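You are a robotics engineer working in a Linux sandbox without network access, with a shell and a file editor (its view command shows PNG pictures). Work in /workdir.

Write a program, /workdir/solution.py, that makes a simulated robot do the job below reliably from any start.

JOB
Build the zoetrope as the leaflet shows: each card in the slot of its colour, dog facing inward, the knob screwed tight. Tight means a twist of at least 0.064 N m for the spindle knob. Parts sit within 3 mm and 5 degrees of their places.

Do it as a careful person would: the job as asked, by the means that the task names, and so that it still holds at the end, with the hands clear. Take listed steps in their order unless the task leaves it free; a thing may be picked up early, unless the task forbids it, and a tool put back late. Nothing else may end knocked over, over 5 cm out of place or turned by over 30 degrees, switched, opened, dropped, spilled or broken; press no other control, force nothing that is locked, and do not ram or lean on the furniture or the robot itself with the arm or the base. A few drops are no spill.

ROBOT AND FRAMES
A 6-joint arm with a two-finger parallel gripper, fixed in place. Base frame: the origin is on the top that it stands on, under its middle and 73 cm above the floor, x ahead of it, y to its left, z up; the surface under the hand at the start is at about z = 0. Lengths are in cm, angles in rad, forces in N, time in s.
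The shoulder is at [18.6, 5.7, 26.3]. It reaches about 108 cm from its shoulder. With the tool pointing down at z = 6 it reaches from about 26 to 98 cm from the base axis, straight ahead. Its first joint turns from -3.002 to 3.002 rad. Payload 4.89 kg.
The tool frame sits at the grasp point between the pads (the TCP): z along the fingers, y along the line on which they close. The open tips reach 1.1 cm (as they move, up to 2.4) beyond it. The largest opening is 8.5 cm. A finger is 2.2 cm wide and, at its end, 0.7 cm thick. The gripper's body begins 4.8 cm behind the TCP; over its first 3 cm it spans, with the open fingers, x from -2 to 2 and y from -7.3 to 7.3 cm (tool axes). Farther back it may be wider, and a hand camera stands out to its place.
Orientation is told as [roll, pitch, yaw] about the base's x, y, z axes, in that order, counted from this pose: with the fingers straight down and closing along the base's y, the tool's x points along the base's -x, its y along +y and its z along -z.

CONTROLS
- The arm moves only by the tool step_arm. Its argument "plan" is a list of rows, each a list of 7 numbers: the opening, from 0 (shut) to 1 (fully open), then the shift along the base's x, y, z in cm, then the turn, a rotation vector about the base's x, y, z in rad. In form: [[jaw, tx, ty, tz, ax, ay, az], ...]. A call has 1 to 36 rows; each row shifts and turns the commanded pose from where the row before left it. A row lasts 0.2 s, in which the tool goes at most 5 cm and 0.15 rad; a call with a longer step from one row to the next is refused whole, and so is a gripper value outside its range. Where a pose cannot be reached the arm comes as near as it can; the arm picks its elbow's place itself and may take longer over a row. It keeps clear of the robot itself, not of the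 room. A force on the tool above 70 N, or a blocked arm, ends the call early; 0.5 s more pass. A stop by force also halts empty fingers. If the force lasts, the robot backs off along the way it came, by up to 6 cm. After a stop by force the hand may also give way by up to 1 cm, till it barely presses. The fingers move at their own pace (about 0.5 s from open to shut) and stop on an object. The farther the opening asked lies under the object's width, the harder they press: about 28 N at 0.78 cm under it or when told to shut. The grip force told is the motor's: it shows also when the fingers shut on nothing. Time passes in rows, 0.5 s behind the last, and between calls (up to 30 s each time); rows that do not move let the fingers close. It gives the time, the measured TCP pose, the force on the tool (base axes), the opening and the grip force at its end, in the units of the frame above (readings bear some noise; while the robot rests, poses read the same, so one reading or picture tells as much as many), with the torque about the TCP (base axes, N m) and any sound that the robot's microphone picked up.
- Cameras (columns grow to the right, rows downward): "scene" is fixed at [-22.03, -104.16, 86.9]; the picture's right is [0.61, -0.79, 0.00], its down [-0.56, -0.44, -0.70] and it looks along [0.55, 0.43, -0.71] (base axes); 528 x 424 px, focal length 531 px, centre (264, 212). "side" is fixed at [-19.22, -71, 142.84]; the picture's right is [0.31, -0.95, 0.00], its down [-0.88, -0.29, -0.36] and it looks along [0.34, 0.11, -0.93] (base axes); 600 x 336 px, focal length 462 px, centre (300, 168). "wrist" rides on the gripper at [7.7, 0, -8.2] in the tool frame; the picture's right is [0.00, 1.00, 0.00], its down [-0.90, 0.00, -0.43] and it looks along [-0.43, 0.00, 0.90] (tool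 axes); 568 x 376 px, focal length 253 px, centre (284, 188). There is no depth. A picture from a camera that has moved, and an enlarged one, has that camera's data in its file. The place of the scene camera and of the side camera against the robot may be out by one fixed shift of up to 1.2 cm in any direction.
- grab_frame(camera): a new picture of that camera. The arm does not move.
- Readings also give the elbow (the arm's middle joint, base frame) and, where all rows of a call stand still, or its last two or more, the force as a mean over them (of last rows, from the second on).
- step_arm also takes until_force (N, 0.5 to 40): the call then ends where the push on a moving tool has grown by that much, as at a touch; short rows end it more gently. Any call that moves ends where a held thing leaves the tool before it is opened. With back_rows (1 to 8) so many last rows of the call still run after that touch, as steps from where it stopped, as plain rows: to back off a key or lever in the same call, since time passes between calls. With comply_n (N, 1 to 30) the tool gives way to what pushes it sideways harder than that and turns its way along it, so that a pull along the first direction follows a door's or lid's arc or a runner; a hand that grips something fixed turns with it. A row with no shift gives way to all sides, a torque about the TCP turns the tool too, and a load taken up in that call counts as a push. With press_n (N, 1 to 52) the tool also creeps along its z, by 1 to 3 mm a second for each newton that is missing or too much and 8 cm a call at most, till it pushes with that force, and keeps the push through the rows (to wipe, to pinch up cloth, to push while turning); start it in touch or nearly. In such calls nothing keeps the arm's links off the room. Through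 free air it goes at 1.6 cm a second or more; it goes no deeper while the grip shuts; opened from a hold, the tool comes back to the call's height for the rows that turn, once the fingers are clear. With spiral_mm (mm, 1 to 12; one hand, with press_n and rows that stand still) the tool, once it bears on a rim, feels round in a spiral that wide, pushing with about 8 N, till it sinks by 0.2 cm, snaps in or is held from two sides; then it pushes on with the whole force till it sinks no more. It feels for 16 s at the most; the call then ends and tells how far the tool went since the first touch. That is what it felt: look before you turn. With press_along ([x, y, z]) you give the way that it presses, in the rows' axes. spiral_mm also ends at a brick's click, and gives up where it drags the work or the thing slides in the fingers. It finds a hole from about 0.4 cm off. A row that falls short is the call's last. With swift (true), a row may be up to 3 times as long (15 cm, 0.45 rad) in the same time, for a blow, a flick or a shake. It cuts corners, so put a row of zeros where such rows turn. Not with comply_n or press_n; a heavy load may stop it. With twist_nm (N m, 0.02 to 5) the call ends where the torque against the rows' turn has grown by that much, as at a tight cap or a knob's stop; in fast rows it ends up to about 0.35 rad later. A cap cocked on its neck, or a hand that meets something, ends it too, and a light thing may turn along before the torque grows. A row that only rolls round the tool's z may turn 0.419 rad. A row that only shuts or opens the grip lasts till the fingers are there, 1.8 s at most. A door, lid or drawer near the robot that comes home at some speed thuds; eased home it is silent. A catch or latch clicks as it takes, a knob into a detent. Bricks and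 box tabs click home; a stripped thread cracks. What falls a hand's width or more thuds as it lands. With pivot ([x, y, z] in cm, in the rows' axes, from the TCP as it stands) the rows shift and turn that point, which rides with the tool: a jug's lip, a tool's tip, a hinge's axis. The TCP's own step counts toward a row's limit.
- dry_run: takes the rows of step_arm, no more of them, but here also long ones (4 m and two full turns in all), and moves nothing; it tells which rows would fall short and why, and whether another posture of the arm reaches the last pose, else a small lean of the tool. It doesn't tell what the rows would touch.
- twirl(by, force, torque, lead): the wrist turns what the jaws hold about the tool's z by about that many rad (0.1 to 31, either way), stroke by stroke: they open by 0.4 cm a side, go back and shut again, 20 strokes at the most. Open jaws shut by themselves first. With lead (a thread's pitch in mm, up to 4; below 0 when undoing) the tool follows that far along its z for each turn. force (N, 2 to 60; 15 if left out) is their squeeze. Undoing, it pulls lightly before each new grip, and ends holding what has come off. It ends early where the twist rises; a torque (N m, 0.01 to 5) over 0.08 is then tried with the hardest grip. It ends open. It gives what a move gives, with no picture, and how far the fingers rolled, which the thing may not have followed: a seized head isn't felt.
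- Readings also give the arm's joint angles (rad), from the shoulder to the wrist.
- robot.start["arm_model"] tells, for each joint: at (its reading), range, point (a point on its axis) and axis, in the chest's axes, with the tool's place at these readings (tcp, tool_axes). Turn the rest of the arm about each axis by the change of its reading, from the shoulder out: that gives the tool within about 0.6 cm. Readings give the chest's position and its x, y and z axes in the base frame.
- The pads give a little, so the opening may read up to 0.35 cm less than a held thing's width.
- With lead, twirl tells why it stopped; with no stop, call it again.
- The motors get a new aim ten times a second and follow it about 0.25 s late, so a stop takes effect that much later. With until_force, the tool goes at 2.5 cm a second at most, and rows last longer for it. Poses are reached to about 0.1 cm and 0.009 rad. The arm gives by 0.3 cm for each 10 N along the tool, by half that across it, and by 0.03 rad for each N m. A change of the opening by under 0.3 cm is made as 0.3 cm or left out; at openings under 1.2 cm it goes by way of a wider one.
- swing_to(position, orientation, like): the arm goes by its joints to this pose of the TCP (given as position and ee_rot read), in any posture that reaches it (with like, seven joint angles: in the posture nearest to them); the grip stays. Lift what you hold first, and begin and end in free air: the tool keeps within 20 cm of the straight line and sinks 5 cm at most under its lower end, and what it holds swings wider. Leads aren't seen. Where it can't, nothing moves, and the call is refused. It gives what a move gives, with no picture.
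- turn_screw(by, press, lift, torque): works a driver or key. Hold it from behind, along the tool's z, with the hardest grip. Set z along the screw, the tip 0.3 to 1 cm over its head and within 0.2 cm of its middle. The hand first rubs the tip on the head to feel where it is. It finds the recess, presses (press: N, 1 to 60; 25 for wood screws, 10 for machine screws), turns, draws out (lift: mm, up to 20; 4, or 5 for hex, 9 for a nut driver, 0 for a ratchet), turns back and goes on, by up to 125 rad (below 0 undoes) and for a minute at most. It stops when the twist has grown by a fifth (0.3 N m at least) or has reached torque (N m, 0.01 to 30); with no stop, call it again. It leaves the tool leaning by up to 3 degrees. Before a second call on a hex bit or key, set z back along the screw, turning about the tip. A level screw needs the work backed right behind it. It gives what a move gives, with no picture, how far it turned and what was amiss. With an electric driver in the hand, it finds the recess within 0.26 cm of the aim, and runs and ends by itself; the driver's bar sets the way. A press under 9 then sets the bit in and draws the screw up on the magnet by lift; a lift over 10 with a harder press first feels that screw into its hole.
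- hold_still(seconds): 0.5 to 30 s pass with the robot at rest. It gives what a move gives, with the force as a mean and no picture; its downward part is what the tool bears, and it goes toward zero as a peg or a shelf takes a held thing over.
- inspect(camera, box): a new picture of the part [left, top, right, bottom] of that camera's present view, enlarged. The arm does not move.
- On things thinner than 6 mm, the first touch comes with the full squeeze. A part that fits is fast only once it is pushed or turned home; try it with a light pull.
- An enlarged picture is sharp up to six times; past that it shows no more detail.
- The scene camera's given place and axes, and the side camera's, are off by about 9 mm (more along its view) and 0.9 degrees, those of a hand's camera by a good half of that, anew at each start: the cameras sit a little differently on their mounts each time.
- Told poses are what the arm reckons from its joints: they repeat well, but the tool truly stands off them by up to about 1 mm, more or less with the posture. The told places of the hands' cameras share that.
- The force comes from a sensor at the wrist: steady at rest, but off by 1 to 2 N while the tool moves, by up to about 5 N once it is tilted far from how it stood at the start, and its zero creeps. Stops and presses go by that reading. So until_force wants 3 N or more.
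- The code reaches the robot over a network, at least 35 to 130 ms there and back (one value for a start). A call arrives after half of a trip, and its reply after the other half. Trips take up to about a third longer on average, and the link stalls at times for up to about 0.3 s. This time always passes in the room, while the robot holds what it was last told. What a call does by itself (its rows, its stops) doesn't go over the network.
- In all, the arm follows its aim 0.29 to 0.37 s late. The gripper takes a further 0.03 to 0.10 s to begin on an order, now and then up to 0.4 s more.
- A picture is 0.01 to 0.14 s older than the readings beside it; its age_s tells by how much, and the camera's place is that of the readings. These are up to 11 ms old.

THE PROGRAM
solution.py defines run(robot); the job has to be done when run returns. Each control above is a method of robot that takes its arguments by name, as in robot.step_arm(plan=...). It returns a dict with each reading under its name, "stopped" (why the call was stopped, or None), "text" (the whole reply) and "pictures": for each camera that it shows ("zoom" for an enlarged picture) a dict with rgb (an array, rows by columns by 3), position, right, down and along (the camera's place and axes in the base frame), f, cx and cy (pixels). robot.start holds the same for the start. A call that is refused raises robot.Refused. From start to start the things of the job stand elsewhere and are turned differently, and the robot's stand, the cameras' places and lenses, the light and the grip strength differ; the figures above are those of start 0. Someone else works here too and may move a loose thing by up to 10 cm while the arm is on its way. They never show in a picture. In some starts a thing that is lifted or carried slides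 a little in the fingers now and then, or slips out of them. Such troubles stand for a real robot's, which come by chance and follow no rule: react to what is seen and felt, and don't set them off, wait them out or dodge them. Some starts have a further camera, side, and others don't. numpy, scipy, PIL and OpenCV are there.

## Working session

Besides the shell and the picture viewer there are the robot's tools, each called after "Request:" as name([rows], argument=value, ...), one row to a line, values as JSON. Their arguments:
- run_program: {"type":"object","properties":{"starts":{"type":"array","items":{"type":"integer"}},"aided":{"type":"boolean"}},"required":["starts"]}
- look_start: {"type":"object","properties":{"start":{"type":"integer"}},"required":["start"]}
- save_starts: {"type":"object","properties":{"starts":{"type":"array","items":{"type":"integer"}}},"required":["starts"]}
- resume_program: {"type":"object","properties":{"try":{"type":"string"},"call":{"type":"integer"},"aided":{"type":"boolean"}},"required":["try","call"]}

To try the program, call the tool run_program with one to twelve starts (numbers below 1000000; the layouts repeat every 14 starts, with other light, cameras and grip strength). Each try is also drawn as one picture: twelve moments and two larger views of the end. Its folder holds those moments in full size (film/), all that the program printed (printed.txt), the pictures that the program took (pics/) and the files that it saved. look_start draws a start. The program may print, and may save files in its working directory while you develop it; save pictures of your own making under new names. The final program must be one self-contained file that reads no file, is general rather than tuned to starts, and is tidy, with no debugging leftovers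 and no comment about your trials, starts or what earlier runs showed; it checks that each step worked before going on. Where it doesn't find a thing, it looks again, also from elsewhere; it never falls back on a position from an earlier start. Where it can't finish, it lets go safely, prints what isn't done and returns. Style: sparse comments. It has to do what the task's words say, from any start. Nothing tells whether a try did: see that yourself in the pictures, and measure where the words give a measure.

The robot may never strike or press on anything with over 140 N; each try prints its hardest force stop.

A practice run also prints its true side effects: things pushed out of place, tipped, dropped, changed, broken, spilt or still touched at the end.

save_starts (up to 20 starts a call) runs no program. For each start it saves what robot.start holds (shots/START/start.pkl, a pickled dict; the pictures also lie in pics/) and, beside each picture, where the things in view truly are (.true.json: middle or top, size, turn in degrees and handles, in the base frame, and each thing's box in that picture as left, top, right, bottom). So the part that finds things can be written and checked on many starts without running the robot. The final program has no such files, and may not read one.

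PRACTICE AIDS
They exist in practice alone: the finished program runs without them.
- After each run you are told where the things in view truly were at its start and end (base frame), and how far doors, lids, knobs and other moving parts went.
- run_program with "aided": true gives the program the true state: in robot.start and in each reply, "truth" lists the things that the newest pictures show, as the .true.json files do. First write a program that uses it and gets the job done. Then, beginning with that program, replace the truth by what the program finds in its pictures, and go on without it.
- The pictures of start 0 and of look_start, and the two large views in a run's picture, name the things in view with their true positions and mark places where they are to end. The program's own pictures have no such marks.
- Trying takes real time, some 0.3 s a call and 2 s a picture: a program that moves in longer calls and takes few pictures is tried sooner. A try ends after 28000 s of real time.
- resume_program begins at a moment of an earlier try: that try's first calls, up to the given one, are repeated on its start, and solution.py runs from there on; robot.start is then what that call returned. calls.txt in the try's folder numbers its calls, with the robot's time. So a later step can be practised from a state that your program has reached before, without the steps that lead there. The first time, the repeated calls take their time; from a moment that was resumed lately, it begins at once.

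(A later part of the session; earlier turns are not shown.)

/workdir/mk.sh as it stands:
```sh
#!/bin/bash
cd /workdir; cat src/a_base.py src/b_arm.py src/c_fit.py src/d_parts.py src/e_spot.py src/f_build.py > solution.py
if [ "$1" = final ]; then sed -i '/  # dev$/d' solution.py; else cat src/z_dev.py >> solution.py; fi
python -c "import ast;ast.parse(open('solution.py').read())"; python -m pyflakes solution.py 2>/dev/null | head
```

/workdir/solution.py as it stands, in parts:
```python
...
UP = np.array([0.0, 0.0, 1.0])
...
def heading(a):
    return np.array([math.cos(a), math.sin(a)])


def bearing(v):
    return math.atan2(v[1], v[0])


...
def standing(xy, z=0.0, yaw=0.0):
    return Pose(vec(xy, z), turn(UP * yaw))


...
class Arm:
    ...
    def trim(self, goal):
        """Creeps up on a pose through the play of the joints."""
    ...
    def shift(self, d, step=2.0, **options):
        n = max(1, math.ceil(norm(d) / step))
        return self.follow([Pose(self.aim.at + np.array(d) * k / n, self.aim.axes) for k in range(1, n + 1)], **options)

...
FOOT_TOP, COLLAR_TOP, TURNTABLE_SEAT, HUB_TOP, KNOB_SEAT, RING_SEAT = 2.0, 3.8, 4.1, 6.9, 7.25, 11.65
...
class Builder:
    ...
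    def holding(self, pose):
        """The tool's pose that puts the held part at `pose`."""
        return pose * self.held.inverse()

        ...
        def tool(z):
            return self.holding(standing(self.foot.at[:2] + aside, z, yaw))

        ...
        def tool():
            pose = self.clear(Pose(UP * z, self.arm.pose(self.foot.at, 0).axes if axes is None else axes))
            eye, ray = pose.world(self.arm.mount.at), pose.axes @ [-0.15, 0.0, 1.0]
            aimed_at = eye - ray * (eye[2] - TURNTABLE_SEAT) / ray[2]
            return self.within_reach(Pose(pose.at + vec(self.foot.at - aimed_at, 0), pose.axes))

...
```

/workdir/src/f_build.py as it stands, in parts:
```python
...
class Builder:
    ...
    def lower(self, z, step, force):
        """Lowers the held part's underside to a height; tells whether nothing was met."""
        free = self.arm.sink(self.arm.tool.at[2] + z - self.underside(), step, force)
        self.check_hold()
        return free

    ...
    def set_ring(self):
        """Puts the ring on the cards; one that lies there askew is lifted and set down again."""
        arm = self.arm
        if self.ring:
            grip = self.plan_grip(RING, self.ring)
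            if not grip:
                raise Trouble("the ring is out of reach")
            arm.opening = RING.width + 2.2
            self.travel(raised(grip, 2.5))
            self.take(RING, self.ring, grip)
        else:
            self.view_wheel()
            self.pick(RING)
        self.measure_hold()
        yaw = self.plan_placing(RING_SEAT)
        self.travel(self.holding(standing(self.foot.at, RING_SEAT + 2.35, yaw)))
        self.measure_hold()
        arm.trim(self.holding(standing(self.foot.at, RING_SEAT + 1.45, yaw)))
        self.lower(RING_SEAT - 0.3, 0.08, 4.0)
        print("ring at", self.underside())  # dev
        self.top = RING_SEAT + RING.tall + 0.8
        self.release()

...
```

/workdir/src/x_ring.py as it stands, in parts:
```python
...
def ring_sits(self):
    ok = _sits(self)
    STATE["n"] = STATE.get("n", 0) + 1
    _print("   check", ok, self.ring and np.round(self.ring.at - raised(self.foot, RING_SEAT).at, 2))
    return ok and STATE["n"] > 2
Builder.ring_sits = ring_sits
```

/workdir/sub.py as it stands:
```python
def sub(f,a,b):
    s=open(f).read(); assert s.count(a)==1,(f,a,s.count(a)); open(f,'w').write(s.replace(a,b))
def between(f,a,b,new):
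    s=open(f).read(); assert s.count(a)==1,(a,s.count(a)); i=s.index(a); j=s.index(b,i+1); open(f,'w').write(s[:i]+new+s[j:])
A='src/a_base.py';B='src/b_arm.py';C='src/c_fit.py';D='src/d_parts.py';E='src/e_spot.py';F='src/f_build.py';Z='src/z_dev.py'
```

Request:
run_program(starts=[167,165,161,162], aided=true)

```text
start 167: the program ran to its end; ended at 1207 s after 940 calls; force stops 0; side effects: none; picture: runs/072_start167/film.png
truly, at the start (base frame, cm): zoetrope foot middle [64.4, -28.7, 4.1], turned -179.0 degrees; picture card middle [59.7, -10.0, 5.5], turned -50.0 degrees; picture card middle [80.8, -33.6, 5.5], turned -51.0 degrees; picture card middle [58.4, -0.6, 5.5], turned -50.0 degrees; picture card middle [89.7, -36.7, 5.5], turned -51.0 degrees; picture card middle [54.6, -3.8, 5.5], turned -50.0 degrees; picture card middle [84.7, -30.5, 5.5], turned -51.0 degrees; picture card middle [85.8, -39.8, 5.5], turned -51.0 degrees; picture card middle [63.5, -6.8, 5.5], turned -50.0 degrees; slotted turntable middle [96.4, -51.4, 1.4], turned -137.0 degrees; rim ring middle [44.0, 10.4, 0.7], turned -41.0 degrees; bearing collar middle [57.5, -18.8, 0.9], turned -140.0 degrees; nylon washer middle [71.3, -44.1, 2.3], turned 105.0 degrees; nylon washer middle [72.7, -49.5, 2.3], turned 105.0 degrees; spindle knob middle [74.1, -17.4, 1.2], turned 41.0 degrees; card rack middle [59.1, -5.3, 1.5], turned -50.0 degrees
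truly, at the end (base frame, cm): zoetrope foot middle [64.5, -28.8, 4.1], turned 178.0 degrees; picture card middle [70.7, -31.5, 8.6], turned -114.0 degrees; picture card middle [66.9, -35.1, 8.6], turned -159.0 degrees; picture card middle [61.6, -34.9, 8.6], turned 156.0 degrees; picture card middle [58.1, -31.2, 8.6], turned 111.0 degrees; picture card middle [58.3, -25.9, 8.6], turned 66.0 degrees; picture card middle [62.0, -22.4, 8.6], turned 21.0 degrees; picture card middle [67.2, -22.5, 8.6], turned -24.0 degrees; picture card middle [70.8, -26.3, 8.6], turned -69.0 degrees; slotted turntable middle [64.5, -28.7, 5.5], turned -114.0 degrees; rim ring middle [64.4, -28.6, 12.3], turned -118.0 degrees; nylon washer middle [64.5, -28.8, 3.9], turned 122.0 degrees; nylon washer middle [64.5, -28.7, 7.0], turned 148.0 degrees; spindle knob middle [64.5, -28.8, 8.5], turned 123.0 degrees; peg block middle [72.0, -46.8, 1.3], turned -75.0 degrees; card rack middle [85.2, -35.2, 1.5], turned -51.0 degrees
held [ 0.05  0.03 -0.17] F [0.6 0.6 3. ] lean [-0.13 -0.1 ]
   down [ 0.06  0.04 -0.05] 0.75 true [0. 0.] tool [-2.41 -6.48  2.94]
   open [-0.16 -0.08 -0.04] 0.67 true [-0.2 -0.1] tool [-2.4  -6.48  2.84]
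   check False [-0.19 -0.16 -0.16]
held [-0.02  0.01 -0.27] F [0.6 0.7 2.6] lean [0.   0.04]
   down [-0.02 -0.02 -0.11] 0.76 true [-0.1  0. ] tool [2.6  6.67 2.36]
   open [-0.08 -0.   -0.09] 0.66 true [-0.1  0.1] tool [2.59 6.66 2.26]
   check True [-0.15  0.03 -0.15]
held [ 0.08 -0.03 -0.09] F [0.6 0.  3.2] lean [-0.08 -0.02]
   down [ 0.1   0.01 -0.04] 0.84 true [0.  0.1] tool [-6.54 -2.5   2.66]
   open [-0.12  0.   -0.1 ] 0.76 true [-0.2  0.1] tool [-6.56 -2.49  2.51]
   check False [-0.21  0.03 -0.15]
held [ 0.09 -0.01 -0.17] F [0.5 0.1 2.2] lean [-0.    0.09]
   down [ 0.04 -0.03 -0.04] 0.8 true [0.  0.1] tool [2.81 6.52 2.59]
   open [-0.04  0.11 -0.13] 0.8 true [-0.1  0.2] tool [2.69 6.49 2.49]
   check True [-0.09  0.15 -0.16]
The zoetrope is built.

start 165: the program ran to its end; ended at 1309 s after 965 calls; force stops 0; side effects: none; picture: runs/072_start165/film.png
truly, at the start (base frame, cm): zoetrope foot middle [16.3, -49.6, 4.1], turned 99.0 degrees; picture card middle [37.2, -47.6, 5.5], turned -94.0 degrees; picture card middle [36.4, -69.8, 5.5], turned -97.0 degrees; picture card middle [42.7, -39.9, 5.5], turned -94.0 degrees; picture card middle [40.5, -78.4, 5.5], turned -97.0 degrees; picture card middle [37.7, -39.6, 5.5], turned -94.0 degrees; picture card middle [41.4, -70.4, 5.5], turned -97.0 degrees; picture card middle [35.5, -77.8, 5.5], turned -97.0 degrees; picture card middle [42.2, -47.9, 5.5], turned -94.0 degrees; slotted turntable middle [20.8, -98.5, 1.4], turned -175.0 degrees; rim ring middle [51.6, -21.9, 0.7], turned -132.0 degrees; bearing collar middle [23.2, -64.0, 0.9], turned -110.0 degrees; nylon washer middle [10.5, -72.1, 2.3], turned 85.0 degrees; nylon washer middle [10.0, -77.7, 2.3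], turned 85.0 degrees; spindle knob middle [27.5, -37.4, 1.2], turned -151.0 degrees; card rack middle [40.0, -43.8, 1.5], turned -94.0 degrees
truly, at the end (base frame, cm): zoetrope foot middle [16.3, -49.6, 4.1], turned 96.0 degrees; picture card middle [21.3, -54.3, 8.6], turned -133.0 degrees; picture card middle [16.6, -56.4, 8.6], turned -178.0 degrees; picture card middle [11.7, -54.6, 8.6], turned 137.0 degrees; picture card middle [9.5, -49.9, 8.6], turned 92.0 degrees; picture card middle [11.3, -45.0, 8.6], turned 47.0 degrees; picture card middle [16.0, -42.8, 8.6], turned 2.0 degrees; picture card middle [20.8, -44.6, 8.6], turned -43.0 degrees; picture card middle [23.1, -49.3, 8.6], turned -88.0 degrees; slotted turntable middle [16.3, -49.6, 5.5], turned -133.0 degrees; rim ring middle [16.1, -49.6, 12.3], turned 66.0 degrees; bearing collar middle [16.3, -49.7, 2.9], turned -120.0 degrees; nylon washer middle [16.3, -49.6, 3.9], turned 85.0 degrees; nylon washer middle [16.3, -49.6, 7.0], turned 84.0 degrees; spindle knob middle [16.3, -49.6, 8.5], turned -7.0 degrees; peg block middle [10.2, -74.9, 1.3], turned -95.0 degrees
held [ 0.01 -0.05 -0.2 ] F [0.7 0.3 1.3] lean [ 0.04 -0.03]
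   down [-0.07 -0.08 -0.07] 0.64 true [ 0.  -0.1] tool [ 6.71 -2.29  2.69]
   open [-0.13 -0.15 -0.1 ] 0.57 true [ 0.  -0.1] tool [ 6.71 -2.29  2.68]
   check True [-0.06 -0.12 -0.12]
held [-0.04 -0.15  1.89] F [ 0.  -0.1  0. ] lean [ 0. -0.]
   down [-0.12  0.01  0.02] 0.71 true [-0.2  0. ] tool [5.01 4.9  4.47]
   open [-0.14 -0.02 -0.01] 0.71 true [-0.2  0. ] tool [5.01 4.9  4.47]
   check False [-0.22  0.04 -0.11]
held [-0.04 -0.02 -0.33] F [ 0.5 -0.4  2.9] lean [-0.03 -0.03]
   down [-0.01  0.05 -0.19] 0.44 true [0. 0.] tool [ 6.75 -2.53  2.35]
   open [-0.43 -0.01 -0.12] 0.7 true [-0.4  0. ] tool [ 6.78 -2.53  2.26]
   check False [-0.42  0.01 -0.12]
held [ 0.01 -0.03 -0.22] F [ 0.1 -0.5  3. ] lean [-0.04 -0.03]
   down [ 0.04 -0.02 -0.15] 0.44 true [0. 0.] tool [ 6.81 -2.43  2.36]
   open [-0.25 -0.11  0.01] 0.66 true [-0.3 -0.1] tool [ 6.83 -2.43  2.24]
   check False [-0.36 -0.05 -0.09]
held [-0.03 -0.05 -0.26] F [ 0.5 -0.8  1.7] lean [-0.05 -0.01]
   down [-0.01 -0.   -0.19] 0.44 true [0. 0.] tool [ 6.79 -2.49  2.28]
   open [-0.28 -0.04 -0.06] 0.65 true [-0.2  0. ] tool [ 6.79 -2.49  2.2 ]
   check False [-0.25  0.06 -0.1 ]
held [-0.04  0.02 -0.27] F [ 1.4 -0.5  2.3] lean [-0.01 -0.02]
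   down [ 0.05 -0.    0.06] 0.64 true [0. 0.] tool [ 6.7  -2.45  2.42]
   open [-0.06 -0.06  0.04] 0.71 true [-0.2  0. ] tool [ 6.71 -2.44  2.31]
   check True [-0.16 -0.03 -0.1 ]
The zoetrope is built.

start 161: the program ran to its end; ended at 1204 s after 889 calls; force stops 0; side effects: none; picture: runs/072_start161/film.png
truly, at the start (base frame, cm): zoetrope foot middle [57.0, -30.3, 4.1], turned 54.0 degrees; picture card middle [54.7, -13.7, 5.5], turned -46.0 degrees; picture card middle [76.4, -33.3, 5.5], turned -43.0 degrees; picture card middle [52.7, -4.5, 5.5], turned -46.0 degrees; picture card middle [85.6, -35.1, 5.5], turned -43.0 degrees; picture card middle [49.2, -8.0, 5.5], turned -46.0 degrees; picture card middle [79.8, -29.6, 5.5], turned -43.0 degrees; picture card middle [82.2, -38.7, 5.5], turned -43.0 degrees; picture card middle [58.3, -10.2, 5.5], turned -46.0 degrees; slotted turntable middle [92.6, -53.9, 1.4], turned -22.0 degrees; rim ring middle [43.9, 16.7, 0.7], turned 167.0 degrees; bearing collar middle [47.7, -15.3, 0.9], turned -8.0 degrees; nylon washer middle [64.9, -39.7, 2.3], turned 116.0 degrees; nylon washer middle [67.4, -44.7, 2.3], turned 116.0 degrees; spindle knob middle [32.6, -14.2, 1.2], turned 13.0 degrees; peg block middle [66.1, -42.2, 1.3], turned -64.0 degrees
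truly, at the end (base frame, cm): zoetrope foot middle [57.1, -30.2, 4.1], turned 49.0 degrees; picture card middle [61.0, -24.7, 8.6], turned -35.0 degrees; picture card middle [63.8, -29.1, 8.6], turned -80.0 degrees; picture card middle [62.6, -34.2, 8.6], turned -125.0 degrees; picture card middle [58.3, -36.9, 8.6], turned -170.0 degrees; picture card middle [53.2, -35.8, 8.6], turned 145.0 degrees; picture card middle [50.4, -31.4, 8.6], turned 100.0 degrees; picture card middle [51.5, -26.4, 8.6], turned 55.0 degrees; picture card middle [55.9, -23.5, 8.6], turned 10.0 degrees; slotted turntable middle [57.1, -30.2, 5.5], turned -35.0 degrees; rim ring middle [57.1, -30.2, 12.3], turned 35.0 degrees; bearing collar middle [57.1, -30.2, 2.9], turned -101.0 degrees; nylon washer middle [57.1, -30.2, 3.9], turned 138.0 degrees; nylon washer middle [57.1, -30.2, 7.0], turned 110.0 degrees; spindle knob middle [57.1, -30.2, 8.5], turned 167.0 degrees; peg block middle [66.1, -42.2, 1.3], turned -64.0 degrees
held [ 0.06 -0.1  -0.14] F [1.  0.5 3.6] lean [0.01 0.02]
   down [ 0.02 -0.12 -0.03] 0.68 true [ 0.1 -0.1] tool [6.29 3.48 2.52]
   open [-0.01 -0.13 -0.04] 0.66 true [ 0.  -0.1] tool [6.23 3.56 2.41]
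   check True [ 0.03 -0.08 -0.03]
held [-0.02 -0.01 -0.19] F [-0.1  1.1  1.5] lean [0.04 0.03]
   down [-0.02 -0.11  0.05] 0.65 true [ 0.1 -0.1] tool [6.12 3.67 2.48]
   open [-0.14 -0.15 -0.01] 0.61 true [-0.1 -0.2] tool [6.12 3.67 2.48]
   check True [-0.09 -0.17 -0.05]
held [ 0.08 -0.   -0.13] F [0.3 0.3 1.6] lean [0.01 0.02]
   down [ 0.06 -0.06 -0.01] 0.68 true [0.1 0. ] tool [6.22 3.67 2.48]
   open [ 0.02 -0.03 -0.02] 0.62 true [0. 0.] tool [6.22 3.67 2.48]
   check True [ 0.05 -0.01 -0.06]
The zoetrope is built.

start 162: the program ran to its end; ended at 1259 s after 920 calls; force stops 0; side effects: none; picture: runs/072_start162/film.png
truly, at the start (base frame, cm): zoetrope foot middle [11.7, -62.2, 4.1], turned -109.0 degrees; picture card middle [29.5, -45.3, 5.5], turned -92.0 degrees; picture card middle [32.4, -73.0, 5.5], turned -122.0 degrees; picture card middle [34.8, -37.5, 5.5], turned -92.0 degrees; picture card middle [32.4, -82.4, 5.5], turned -122.0 degrees; picture card middle [29.8, -37.3, 5.5], turned -92.0 degrees; picture card middle [36.6, -75.6, 5.5], turned -122.0 degrees; picture card middle [28.2, -79.8, 5.5], turned -122.0 degrees; picture card middle [34.5, -45.5, 5.5], turned -92.0 degrees; slotted turntable middle [22.8, -99.3, 1.4], turned -124.0 degrees; rim ring middle [36.5, -19.7, 0.7], turned 9.0 degrees; bearing collar middle [3.8, -41.8, 0.9], turned 28.0 degrees; nylon washer middle [11.7, -77.7, 2.3], turned 85.0 degrees; nylon washer middle [11.2, -83.3, 2.3], turned 85.0 degrees; spindle knob middle [23.5, -61.1, 1.2], turned 88.0 degrees; peg block middle [11.5, -80.5, 1.3], turned -95.0 degrees
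truly, at the end (base frame, cm): zoetrope foot middle [11.6, -62.2, 4.1], turned -112.0 degrees; picture card middle [16.5, -66.9, 8.6], turned -133.0 degrees; picture card middle [11.9, -69.0, 8.6], turned -178.0 degrees; picture card middle [7.0, -67.2, 8.6], turned 137.0 degrees; picture card middle [4.8, -62.4, 8.6], turned 92.0 degrees; picture card middle [6.6, -57.6, 8.6], turned 47.0 degrees; picture card middle [11.5, -55.4, 8.6], turned 2.0 degrees; picture card middle [16.3, -57.2, 8.6], turned -43.0 degrees; picture card middle [18.4, -62.0, 8.6], turned -88.0 degrees; slotted turntable middle [11.6, -62.2, 5.5], turned -133.0 degrees; rim ring middle [11.5, -62.3, 12.3], turned -106.0 degrees; nylon washer middle [11.6, -62.2, 3.9], turned 80.0 degrees; nylon washer middle [11.6, -62.2, 7.0], turned 83.0 degrees; spindle knob middle [11.6, -62.2, 8.5], turned -42.0 degrees; peg block middle [11.5, -80.5, 1.3], turned -95.0 degrees; card rack middle [32.4, -77.7, 1.5], turned -121.0 degrees
held [ 0.06 -0.06 -0.23] F [0.7 0.3 2.4] lean [ 0.03 -0.02]
   down [-0.07 -0.08  0.05] 0.69 true [ 0.  -0.1] tool [ 6.56 -2.92  2.56]
   open [-0.14 -0.01  0.03] 0.75 true [-0.1 -0.1] tool [ 6.52 -2.87  2.42]
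   check True [-0.13 -0.06 -0.02]
held [-0.03  0.   -0.23] F [ 0.3 -0.3  2.4] lean [ 0.04 -0.03]
   down [-0.12  0.02  0.04] 0.83 true [-0.1  0. ] tool [ 6.52 -2.75  2.5 ]
   open [-0.13  0.05  0.06] 0.71 true [-0.1  0. ] tool [ 6.48 -2.76  2.41]
   check True [-0.12  0.04 -0.  ]
held [ 0.06 -0.08 -0.23] F [0.6 0.2 2.8] lean [ 0.03 -0.02]
   down [-0.03 -0.08 -0.  ] 0.8 true [ 0.  -0.1] tool [ 6.61 -2.81  2.51]
   open [-0.03 -0.03  0.02] 0.81 true [-0.1 -0.1] tool [ 6.62 -2.8   2.43]
   check True [-0.08 -0.03 -0.01]
The zoetrope is built.
```

```bash
cd /workdir && cat > /tmp/ed.py <<'EOF'
from sub import *
sub(F, """        self.lower(RING_SEAT - 0.3, 0.08, 4.0)
""", """        # The ring is let go without a push, which would rock the drum under it.
        if not self.lower(RING_SEAT + 0.08, 0.08, 3.0):
            arm.shift(UP * 0.25)
""")
EOF
PYTHONPATH=.:$PYTHONPATH python /tmp/ed.py; sed -i 's/STATE\["n"\] > 2/STATE["n"] > 3/' src/x_ring.py; ./mk.sh; cat src/x_ring.py >> solution.py; sed -n '/def set_ring/,/def ring_sits/p' src/f_build.py
```

```text
    def set_ring(self):
        """Puts the ring on the cards; one that lies there askew is lifted and set down again."""
        arm = self.arm
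        if self.ring:
            grip = self.plan_grip(RING, self.ring)
            if not grip:
                raise Trouble("the ring is out of reach")
            arm.opening = RING.width + 2.2
            self.travel(raised(grip, 2.5))
            self.take(RING, self.ring, grip)
        else:
            self.view_wheel()
            self.pick(RING)
        self.measure_hold()
        yaw = self.plan_placing(RING_SEAT)
        self.travel(self.holding(standing(self.foot.at, RING_SEAT + 2.35, yaw)))
        self.measure_hold()
        arm.trim(self.holding(standing(self.foot.at, RING_SEAT + 1.45, yaw)))
        # The ring is let go without a push, which would rock the drum under it.
        if not self.lower(RING_SEAT + 0.08, 0.08, 3.0):
            arm.shift(UP * 0.25)
        print("ring at", self.underside())  # dev
        self.top = RING_SEAT + RING.tall + 0.8
        self.release()

    def ring_sits(self):
```

Request:
run_program(starts=[167,165,171,168], aided=true)

```text
start 167: the program ran to its end; ended at 1142 s after 900 calls; force stops 0; side effects: none; picture: runs/073_start167/film.png
truly, at the start (base frame, cm): zoetrope foot middle [64.4, -28.7, 4.1], turned -179.0 degrees; picture card middle [59.7, -10.0, 5.5], turned -50.0 degrees; picture card middle [80.8, -33.6, 5.5], turned -51.0 degrees; picture card middle [58.4, -0.6, 5.5], turned -50.0 degrees; picture card middle [89.7, -36.7, 5.5], turned -51.0 degrees; picture card middle [54.6, -3.8, 5.5], turned -50.0 degrees; picture card middle [84.7, -30.5, 5.5], turned -51.0 degrees; picture card middle [85.8, -39.8, 5.5], turned -51.0 degrees; picture card middle [63.5, -6.8, 5.5], turned -50.0 degrees; slotted turntable middle [96.4, -51.4, 1.4], turned -137.0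 degrees; rim ring middle [44.0, 10.4, 0.7], turned -41.0 degrees; bearing collar middle [57.5, -18.8, 0.9], turned -140.0 degrees; nylon washer middle [71.3, -44.1, 2.3], turned 105.0 degrees; nylon washer middle [72.7, -49.5, 2.3], turned 105.0 degrees; spindle knob middle [74.1, -17.4, 1.2], turned 41.0 degrees; card rack middle [59.1, -5.3, 1.5], turned -50.0 degrees
truly, at the end (base frame, cm): zoetrope foot middle [64.5, -28.6, 4.1], turned 176.0 degrees; picture card middle [70.4, -31.9, 8.6], turned -119.0 degrees; picture card middle [66.4, -35.1, 8.6], turned -164.0 degrees; picture card middle [61.2, -34.5, 8.6], turned 151.0 degrees; picture card middle [58.0, -30.5, 8.6], turned 106.0 degrees; picture card middle [58.5, -25.4, 8.6], turned 61.0 degrees; picture card middle [62.5, -22.0, 8.6], turned 16.0 degrees; picture card middle [67.7, -22.6, 8.6], turned -29.0 degrees; picture card middle [71.0, -26.7, 8.6], turned -74.0 degrees; slotted turntable middle [64.5, -28.6, 5.5], turned -119.0 degrees; rim ring middle [64.6, -28.4, 12.4], turned -46.0 degrees; nylon washer middle [64.5, -28.7, 3.9], turned 121.0 degrees; nylon washer middle [64.5, -28.6, 7.0], turned 143.0 degrees; spindle knob middle [64.5, -28.6, 8.5], turned 121.0 degrees; peg block middle [72.0, -46.8, 1.3], turned -75.0 degrees; card rack middle [85.3, -35.1, 1.5], turned -51.0 degrees
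held [ 0.01 -0.03  0.06] F [1.2 0.9 0.4] lean [-0.03 -0.01]
   down [ 0.01 -0.03  0.05] 0.85 true [-0.1 -0.1] tool [-5.83 -4.21  2.9 ]
   open [-0.06 -0.02 -0.06] 0.71 true [-0.2 -0.1] tool [-5.84 -4.21  2.9 ]
   check True [-0.18 -0.03 -0.16]
held [ 0.06 -0.07  0.14] F [0.9 0.1 1.4] lean [0.01 0.08]
   down [ 0.04 -0.08  0.14] 0.7 true [ 0.  -0.1] tool [4.59 5.39 2.84]
   open [-0.02  0.19 -0.03] 0.74 true [0.  0.2] tool [4.59 5.39 2.73]
   check True [ 0.01  0.19 -0.18]
held [ 0.   -0.    0.07] F [1.  0.  0.2] lean [-0.06 -0.02]
   down [-0.    0.01  0.06] 0.88 true [-0.1  0. ] tool [-5.74 -4.28  2.68]
   open [-0.06  0.03 -0.04] 0.74 true [-0.2  0. ] tool [-5.74 -4.27  2.67]
   check True [-0.17  0.04 -0.15]
held [ 0.01 -0.04 -0.02] F [ 0.2 -0.6  0. ] lean [0.03 0.03]
   down [-0.03 -0.07 -0.03] 0.78 true [0. 0.] tool [5.68 4.21 2.74]
   open [ 0.08  0.09 -0.08] 0.62 true [0.1 0.2] tool [5.68 4.21 2.73]
   check True [ 0.08  0.17 -0.16]
The zoetrope is built.

start 165: the program ran to its end; ended at 1183 s after 883 calls; force stops 0; side effects: none; picture: runs/073_start165/film.png
truly, at the start (base frame, cm): zoetrope foot middle [16.3, -49.6, 4.1], turned 99.0 degrees; picture card middle [37.2, -47.6, 5.5], turned -94.0 degrees; picture card middle [36.4, -69.8, 5.5], turned -97.0 degrees; picture card middle [42.7, -39.9, 5.5], turned -94.0 degrees; picture card middle [40.5, -78.4, 5.5], turned -97.0 degrees; picture card middle [37.7, -39.6, 5.5], turned -94.0 degrees; picture card middle [41.4, -70.4, 5.5], turned -97.0 degrees; picture card middle [35.5, -77.8, 5.5], turned -97.0 degrees; picture card middle [42.2, -47.9, 5.5], turned -94.0 degrees; slotted turntable middle [20.8, -98.5, 1.4], turned -175.0 degrees; rim ring middle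 [51.6, -21.9, 0.7], turned -132.0 degrees; bearing collar middle [23.2, -64.0, 0.9], turned -110.0 degrees; nylon washer middle [10.5, -72.1, 2.3], turned 85.0 degrees; nylon washer middle [10.0, -77.7, 2.3], turned 85.0 degrees; spindle knob middle [27.5, -37.4, 1.2], turned -151.0 degrees; card rack middle [40.0, -43.8, 1.5], turned -94.0 degrees
truly, at the end (base frame, cm): zoetrope foot middle [16.3, -49.6, 4.1], turned 97.0 degrees; picture card middle [18.0, -56.1, 8.6], turned -165.0 degrees; picture card middle [12.9, -55.5, 8.6], turned 150.0 degrees; picture card middle [9.7, -51.4, 8.6], turned 105.0 degrees; picture card middle [10.4, -46.2, 8.6], turned 60.0 degrees; picture card middle [14.5, -43.0, 8.6], turned 15.0 degrees; picture card middle [19.6, -43.7, 8.6], turned -30.0 degrees; picture card middle [22.8, -47.7, 8.6], turned -75.0 degrees; picture card middle [22.2, -52.9, 8.6], turned -120.0 degrees; slotted turntable middle [16.3, -49.6, 5.5], turned -165.0 degrees; rim ring middle [16.1, -49.6, 12.3], turned 133.0 degrees; bearing collar middle [16.3, -49.6, 2.9], turned -119.0 degrees; nylon washer middle [16.3, -49.6, 3.9], turned 87.0 degrees; nylon washer middle [16.3, -49.6, 7.0], turned 86.0 degrees; spindle knob middle [16.3, -49.6, 8.5], turned -6.0 degrees; peg block middle [10.2, -74.9, 1.3], turned -95.0 degrees
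held [0.02 0.   0.07] F [0.5 0.2 0.1] lean [0.04 0.02]
   down [0.02 0.02 0.02] 0.71 true [0. 0.] tool [6.99 1.66 2.93]
   open [-0.01  0.03 -0.11] 0.56 true [0.  0.1] tool [6.98 1.65 2.93]
   check True [ 0.05  0.06 -0.13]
held [-0.03 -0.02  0.06] F [ 0.4 -0.6  0.6] lean [-0.06  0.  ]
   down [ 0.   -0.01  0.04] 0.76 true [-0.2  0. ] tool [-6.96 -1.7   2.69]
   open [-0.03  0.   -0.04] 0.74 true [-0.2  0. ] tool [-6.96 -1.7   2.69]
   check True [-0.18  0.02 -0.11]
held [-0.03  0.01  0.06] F [0.4 0.1 0.2] lean [0.05 0.02]
   down [-0.04  0.01  0.06] 0.71 true [0. 0.] tool [6.91 1.67 2.91]
   open [-0.06  0.07 -0.14] 0.62 true [0.  0.1] tool [6.91 1.67 2.91]
   check True [ 0.02  0.1  -0.12]
held [-0.03 -0.02  0.06] F [ 0.5 -0.5  0.5] lean [-0.06 -0.  ]
   down [ 0.01 -0.    0.05] 0.75 true [-0.1  0. ] tool [-6.93 -1.65  2.78]
   open [-0.02 -0.   -0.07] 0.71 true [-0.2  0. ] tool [-6.93 -1.65  2.78]
   check True [-0.14  0.04 -0.13]
The zoetrope is built.

start 171: the program ran to its end; ended at 1146 s after 809 calls; force stops 0; side effects: none; picture: runs/073_start171/film.png
truly, at the start (base frame, cm): zoetrope foot middle [12.9, -57.1, 4.1], turned 100.0 degrees; picture card middle [32.7, -44.8, 5.5], turned -97.0 degrees; picture card middle [32.0, -72.7, 5.5], turned -77.0 degrees; picture card middle [38.6, -37.4, 5.5], turned -97.0 degrees; picture card middle [38.7, -79.3, 5.5], turned -77.0 degrees; picture card middle [33.6, -36.8, 5.5], turned -97.0 degrees; picture card middle [36.9, -71.5, 5.5], turned -77.0 degrees; picture card middle [33.8, -80.5, 5.5], turned -77.0 degrees; picture card middle [37.7, -45.4, 5.5], turned -97.0 degrees; slotted turntable middle [15.7, -91.9, 1.4], turned 37.0 degrees; rim ring middle [42.8,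 -17.2, 0.7], turned 55.0 degrees; bearing collar middle [32.7, -58.7, 0.9], turned -113.0 degrees; nylon washer middle [21.3, -69.5, 2.3], turned 75.0 degrees; nylon washer middle [19.8, -74.9, 2.3], turned 75.0 degrees; spindle knob middle [25.0, -38.0, 1.2], turned -55.0 degrees
truly, at the end (base frame, cm): zoetrope foot middle [12.9, -57.1, 4.1], turned 97.0 degrees; picture card middle [9.5, -51.2, 8.6], turned 30.0 degrees; picture card middle [14.7, -50.6, 8.6], turned -15.0 degrees; picture card middle [18.8, -53.7, 8.6], turned -60.0 degrees; picture card middle [19.4, -58.9, 8.6], turned -105.0 degrees; picture card middle [16.3, -63.0, 8.6], turned -150.0 degrees; picture card middle [11.1, -63.7, 8.6], turned 165.0 degrees; picture card middle [7.0, -60.4, 8.6], turned 120.0 degrees; picture card middle [6.4, -55.3, 8.6], turned 75.0 degrees; slotted turntable middle [12.9, -57.1, 5.5], turned 30.0 degrees; rim ring middle [12.9, -57.2, 12.3], turned -15.0 degrees; nylon washer middle [12.9, -57.1, 7.0], turned 59.0 degrees; spindle knob middle [12.9, -57.1, 8.5], turned 41.0 degrees; peg block middle [20.6, -72.2, 1.3], turned -105.0 degrees; card rack middle [35.4, -76.0, 1.5], turned -77.0 degrees; card rack middle [35.6, -41.1, 1.5], turned -97.0 degrees
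held [0.03 0.   0.11] F [-1.1  0.6  0.1] lean [0.02 0.02]
   down [ 0.03 -0.03  0.03] 0.74 true [0.1 0. ] tool [7.14 0.97 2.78]
   open [ 0.08  0.02 -0.01] 0.62 true [0.2 0. ] tool [7.14 0.97 2.78]
   check True [0.13 0.07 0.01]
held [-0.03 -0.    0.05] F [-0.5  1.3  0.6] lean [-0.03  0.  ]
   down [ 0.01 -0.03  0.05] 0.83 true [0. 0.] tool [-7.06 -1.26  2.72]
   open [-0.06  0.01  0.02] 0.73 true [-0.1  0. ] tool [-7.05 -1.26  2.71]
   check True [-0.06  0.02  0.02]
held [-0.01 -0.03  0.13] F [-1.1  0.5 -0.4] lean [0.02 0.02]
   down [-0.01 -0.05  0.05] 0.7 true [0.1 0. ] tool [7.09 1.04 2.77]
   open [0.03 0.   0.  ] 0.63 true [0.1 0. ] tool [7.09 1.04 2.77]
   check True [0.13 0.06 0.03]
held [ 0.07 -0.05  0.12] F [-0.9  1.4  1.4] lean [-0.03 -0.  ]
   down [ 0.09 -0.08  0.06] 0.88 true [ 0.1 -0.1] tool [-6.95 -1.31  2.78]
   open [ 0.07 -0.06  0.06] 0.72 true [ 0.  -0.1] tool [-6.92 -1.32  2.68]
   check True [ 0.03 -0.05  0.02]
The zoetrope is built.

start 168: the program ran to its end; ended at 1362 s after 965 calls; force stops 0; side effects: none; picture: runs/073_start168/film.png
truly, at the start (base frame, cm): zoetrope foot middle [30.5, -55.3, 4.1], turned 112.0 degrees; picture card middle [34.9, -38.5, 5.5], turned -89.0 degrees; picture card middle [39.6, -68.7, 5.5], turned -90.0 degrees; picture card middle [39.7, -30.4, 5.5], turned -89.0 degrees; picture card middle [44.6, -76.7, 5.5], turned -90.0 degrees; picture card middle [34.7, -30.5, 5.5], turned -89.0 degrees; picture card middle [44.6, -68.7, 5.5], turned -90.0 degrees; picture card middle [39.6, -76.7, 5.5], turned -90.0 degrees; picture card middle [39.9, -38.4, 5.5], turned -89.0 degrees; slotted turntable middle [37.5, -93.0, 1.4], turned 8.0 degrees; rim ring middle [33.5, -13.5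, 0.7], turned 114.0 degrees; bearing collar middle [17.6, -33.8, 0.9], turned -31.0 degrees; nylon washer middle [24.6, -74.5, 2.3], turned 55.0 degrees; nylon washer middle [21.4, -79.1, 2.3], turned 55.0 degrees; spindle knob middle [42.9, -60.7, 1.2], turned -108.0 degrees; card rack middle [37.3, -34.5, 1.5], turned -89.0 degrees
truly, at the end (base frame, cm): zoetrope foot middle [30.6, -55.3, 4.1], turned 108.0 degrees; picture card middle [30.3, -48.5, 8.6], turned 3.0 degrees; picture card middle [35.2, -50.2, 8.6], turned -42.0 degrees; picture card middle [37.4, -54.9, 8.6], turned -87.0 degrees; picture card middle [35.7, -59.9, 8.6], turned -132.0 degrees; picture card middle [31.0, -62.1, 8.6], turned -177.0 degrees; picture card middle [26.1, -60.4, 8.6], turned 138.0 degrees; picture card middle [23.9, -55.7, 8.6], turned 94.0 degrees; picture card middle [25.5, -50.8, 8.6], turned 48.0 degrees; slotted turntable middle [30.6, -55.3, 5.5], turned 3.0 degrees; rim ring middle [30.5, -55.3, 12.3], turned 135.0 degrees; bearing collar middle [30.6, -55.3, 2.9], turned -14.0 degrees; nylon washer middle [30.6, -55.3, 3.9], turned 91.0 degrees; nylon washer middle [30.6, -55.3, 7.0], turned 76.0 degrees; spindle knob middle [30.6, -55.3, 8.5], turned 26.0 degrees; card rack middle [42.1, -72.7, 1.5], turned -90.0 degrees
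held [0.03 0.02 0.02] F [ 0.  -0.4 -0.7] lean [0.01 0.01]
   down [ 0.03 -0.01 -0.05] 0.78 true [0.1 0. ] tool [6.43 3.22 2.7 ]
   open [ 0.09  0.02 -0.06] 0.77 true [0.2 0.1] tool [6.43 3.22 2.69]
   check True [ 0.1   0.08 -0.08]
held [-0.   -0.01  0.07] F [ 0.3 -0.1  0.2] lean [-0.03  0.  ]
   down [ 0.01 -0.01  0.07] 0.82 true [0. 0.] tool [-6.34 -3.36  2.67]
   open [-0.03  0.   -0.02] 0.76 true [0. 0.] tool [-6.34 -3.36  2.67]
   check True [-0.07  0.02 -0.08]
held [ 0.03 -0.01  0.1 ] F [ 0.4  0.1 -1. ] lean [0.03 0.01]
   down [ 0.02 -0.02  0.05] 0.87 true [0.1 0. ] tool [6.31 3.37 2.78]
   open [ 0.06  0.   -0.04] 0.74 true [0.1 0. ] tool [6.31 3.37 2.78]
   check True [ 0.11  0.06 -0.06]
held [-0.06 -0.01  0.02] F [ 0.4  0.  -0.6] lean [-0.05  0.  ]
   down [-0.05  0.01  0.03] 0.84 true [-0.1  0. ] tool [-7.05 -1.6   2.7 ]
   open [-0.08 -0.03 -0.03] 0.73 true [-0.1  0. ] tool [-7.05 -1.6   2.7 ]
   check True [-0.16  0.03 -0.07]
The zoetrope is built.
```

```bash
cd /workdir && cat > /tmp/ed.py <<'EOF'
from sub import *
sub(F, """        arm.trim(self.holding(standing(self.foot.at, RING_SEAT + 1.45, yaw)))
        # The ring is let go without a push, which would rock the drum under it.
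""", """        # The ring is let go without a push, and aimed a little beyond the axis, as it settles toward the hand.
        middle = self.foot.at[:2] + 0.1 * heading(bearing(self.foot.at - arm.tool.at))
        arm.trim(self.holding(standing(middle, RING_SEAT + 1.45, yaw)))
""")
EOF
PYTHONPATH=.:$PYTHONPATH python /tmp/ed.py; ./mk.sh final; awk 'length>120' solution.py | wc -l; ls runs/071_start167/film | tr '\n' ' '; cat evald.py | head -40; sed -n '/^def bearing/,/^def norm/p' solution.py
```

```text
0
00_0s.png 01_53s.png 02_122s.png 03_200s.png 04_312s.png 05_616s.png 06_761s.png 07_1044s.png 08_1234s.png 09_1414s.png 10_1679s.png 11_1747s.png # detection rates of the small parts in the early wide wrist pictures of all tries
import sys,json,glob,cv2,numpy as np,os,collections,importlib,pickle
from multiprocessing import Pool
sys.path.insert(0,'/workdir')
S=importlib.import_module(sys.argv[1])
def layout(n):
    things={}
    for s in range(n%14,54,14):
        for f in glob.glob(f'shots/{s}/pics/*.true.json'):
            j=json.load(open(f)); j=j if isinstance(j,list) else j['things']
            for t in j: things[(t['name'],)+tuple(np.round(t['centre']).tolist())]=np.array(t['centre'])
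    return things
LAY=[layout(n) for n in range(14)]
def one(d):
    n=int(d.split('start')[1]); out=[]; false=collections.Counter()
    fs=sorted(glob.glob(d+'/pics/*_wrist.json'),key=lambda f:int(os.path.basename(f).split('_')[0]))
    fs=[f for f in fs if 40<int(os.path.basename(f).split('_')[0])<140][:9]
    for f in fs:
        j=json.load(open(f)); j['rgb']=cv2.imread(f[:-4]+'png')[...,::-1].copy(); V=S.View(j)
        if not 28<V.eye.at[2]<45: continue
        found=S.spot_small(V)
        for key,c in LAY[n%14].items():
            parts={'nylon washer':[S.WASHER],'spindle knob':[S.KNOB],'picture card':S.CARDS}.get(key[0])
            p=V.project(c)
            if parts and 40<p[0]<V.size[0]-40 and 40<p[1]<230 and np.linalg.norm(c[:2]-V.eye.at[:2])<22:
                out.append((d[5:],key,any(np.linalg.norm(q.at[:2]-c[:2])<2.5 for part in parts for _,q in found[part]),os.path.basename(f)[:3]))
        ws=[c for k,c in LAY[n%14].items() if k[0]=='nylon washer']
        false['washer']+=sum(min(np.linalg.norm(q.at[:2]-c[:2]) for c in ws)>3 for _,q in found[S.WASHER]); false['views']+=1
    return out,false
if __name__=='__main__':
    ds=[d for d in sorted(glob.glob('runs/*_start*')) if d[5:8] in ('040','042','043','052','061','067','068') or 69<=int(d[5:8])]
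    with Pool(2) as P: res=P.map(one,ds)
    rows=[r for o,_ in res for r in o]; print(sum((f for _,f in res),collections.Counter()))
    for name in ('nylon washer','spindle knob','picture card'):
        by=collections.defaultdict(list)
        for d,key,ok,f in rows:
            if key[0]==name: by[d,key].append((ok,f))
        print(name,len(by),round(np.mean([ok for v in by.values() for ok,_ in v]),3))
        bad=sorted((round(np.mean([o for o,_ in v]),2),len(v),k[0],k[1][1:3],[f for o,f in v if not o]) for k,v in by.items() if len(v)>=2)
        for b in bad[:7]: print('   ',b)
def bearing(v):
    return math.atan2(v[1], v[0])


def norm(v):
```

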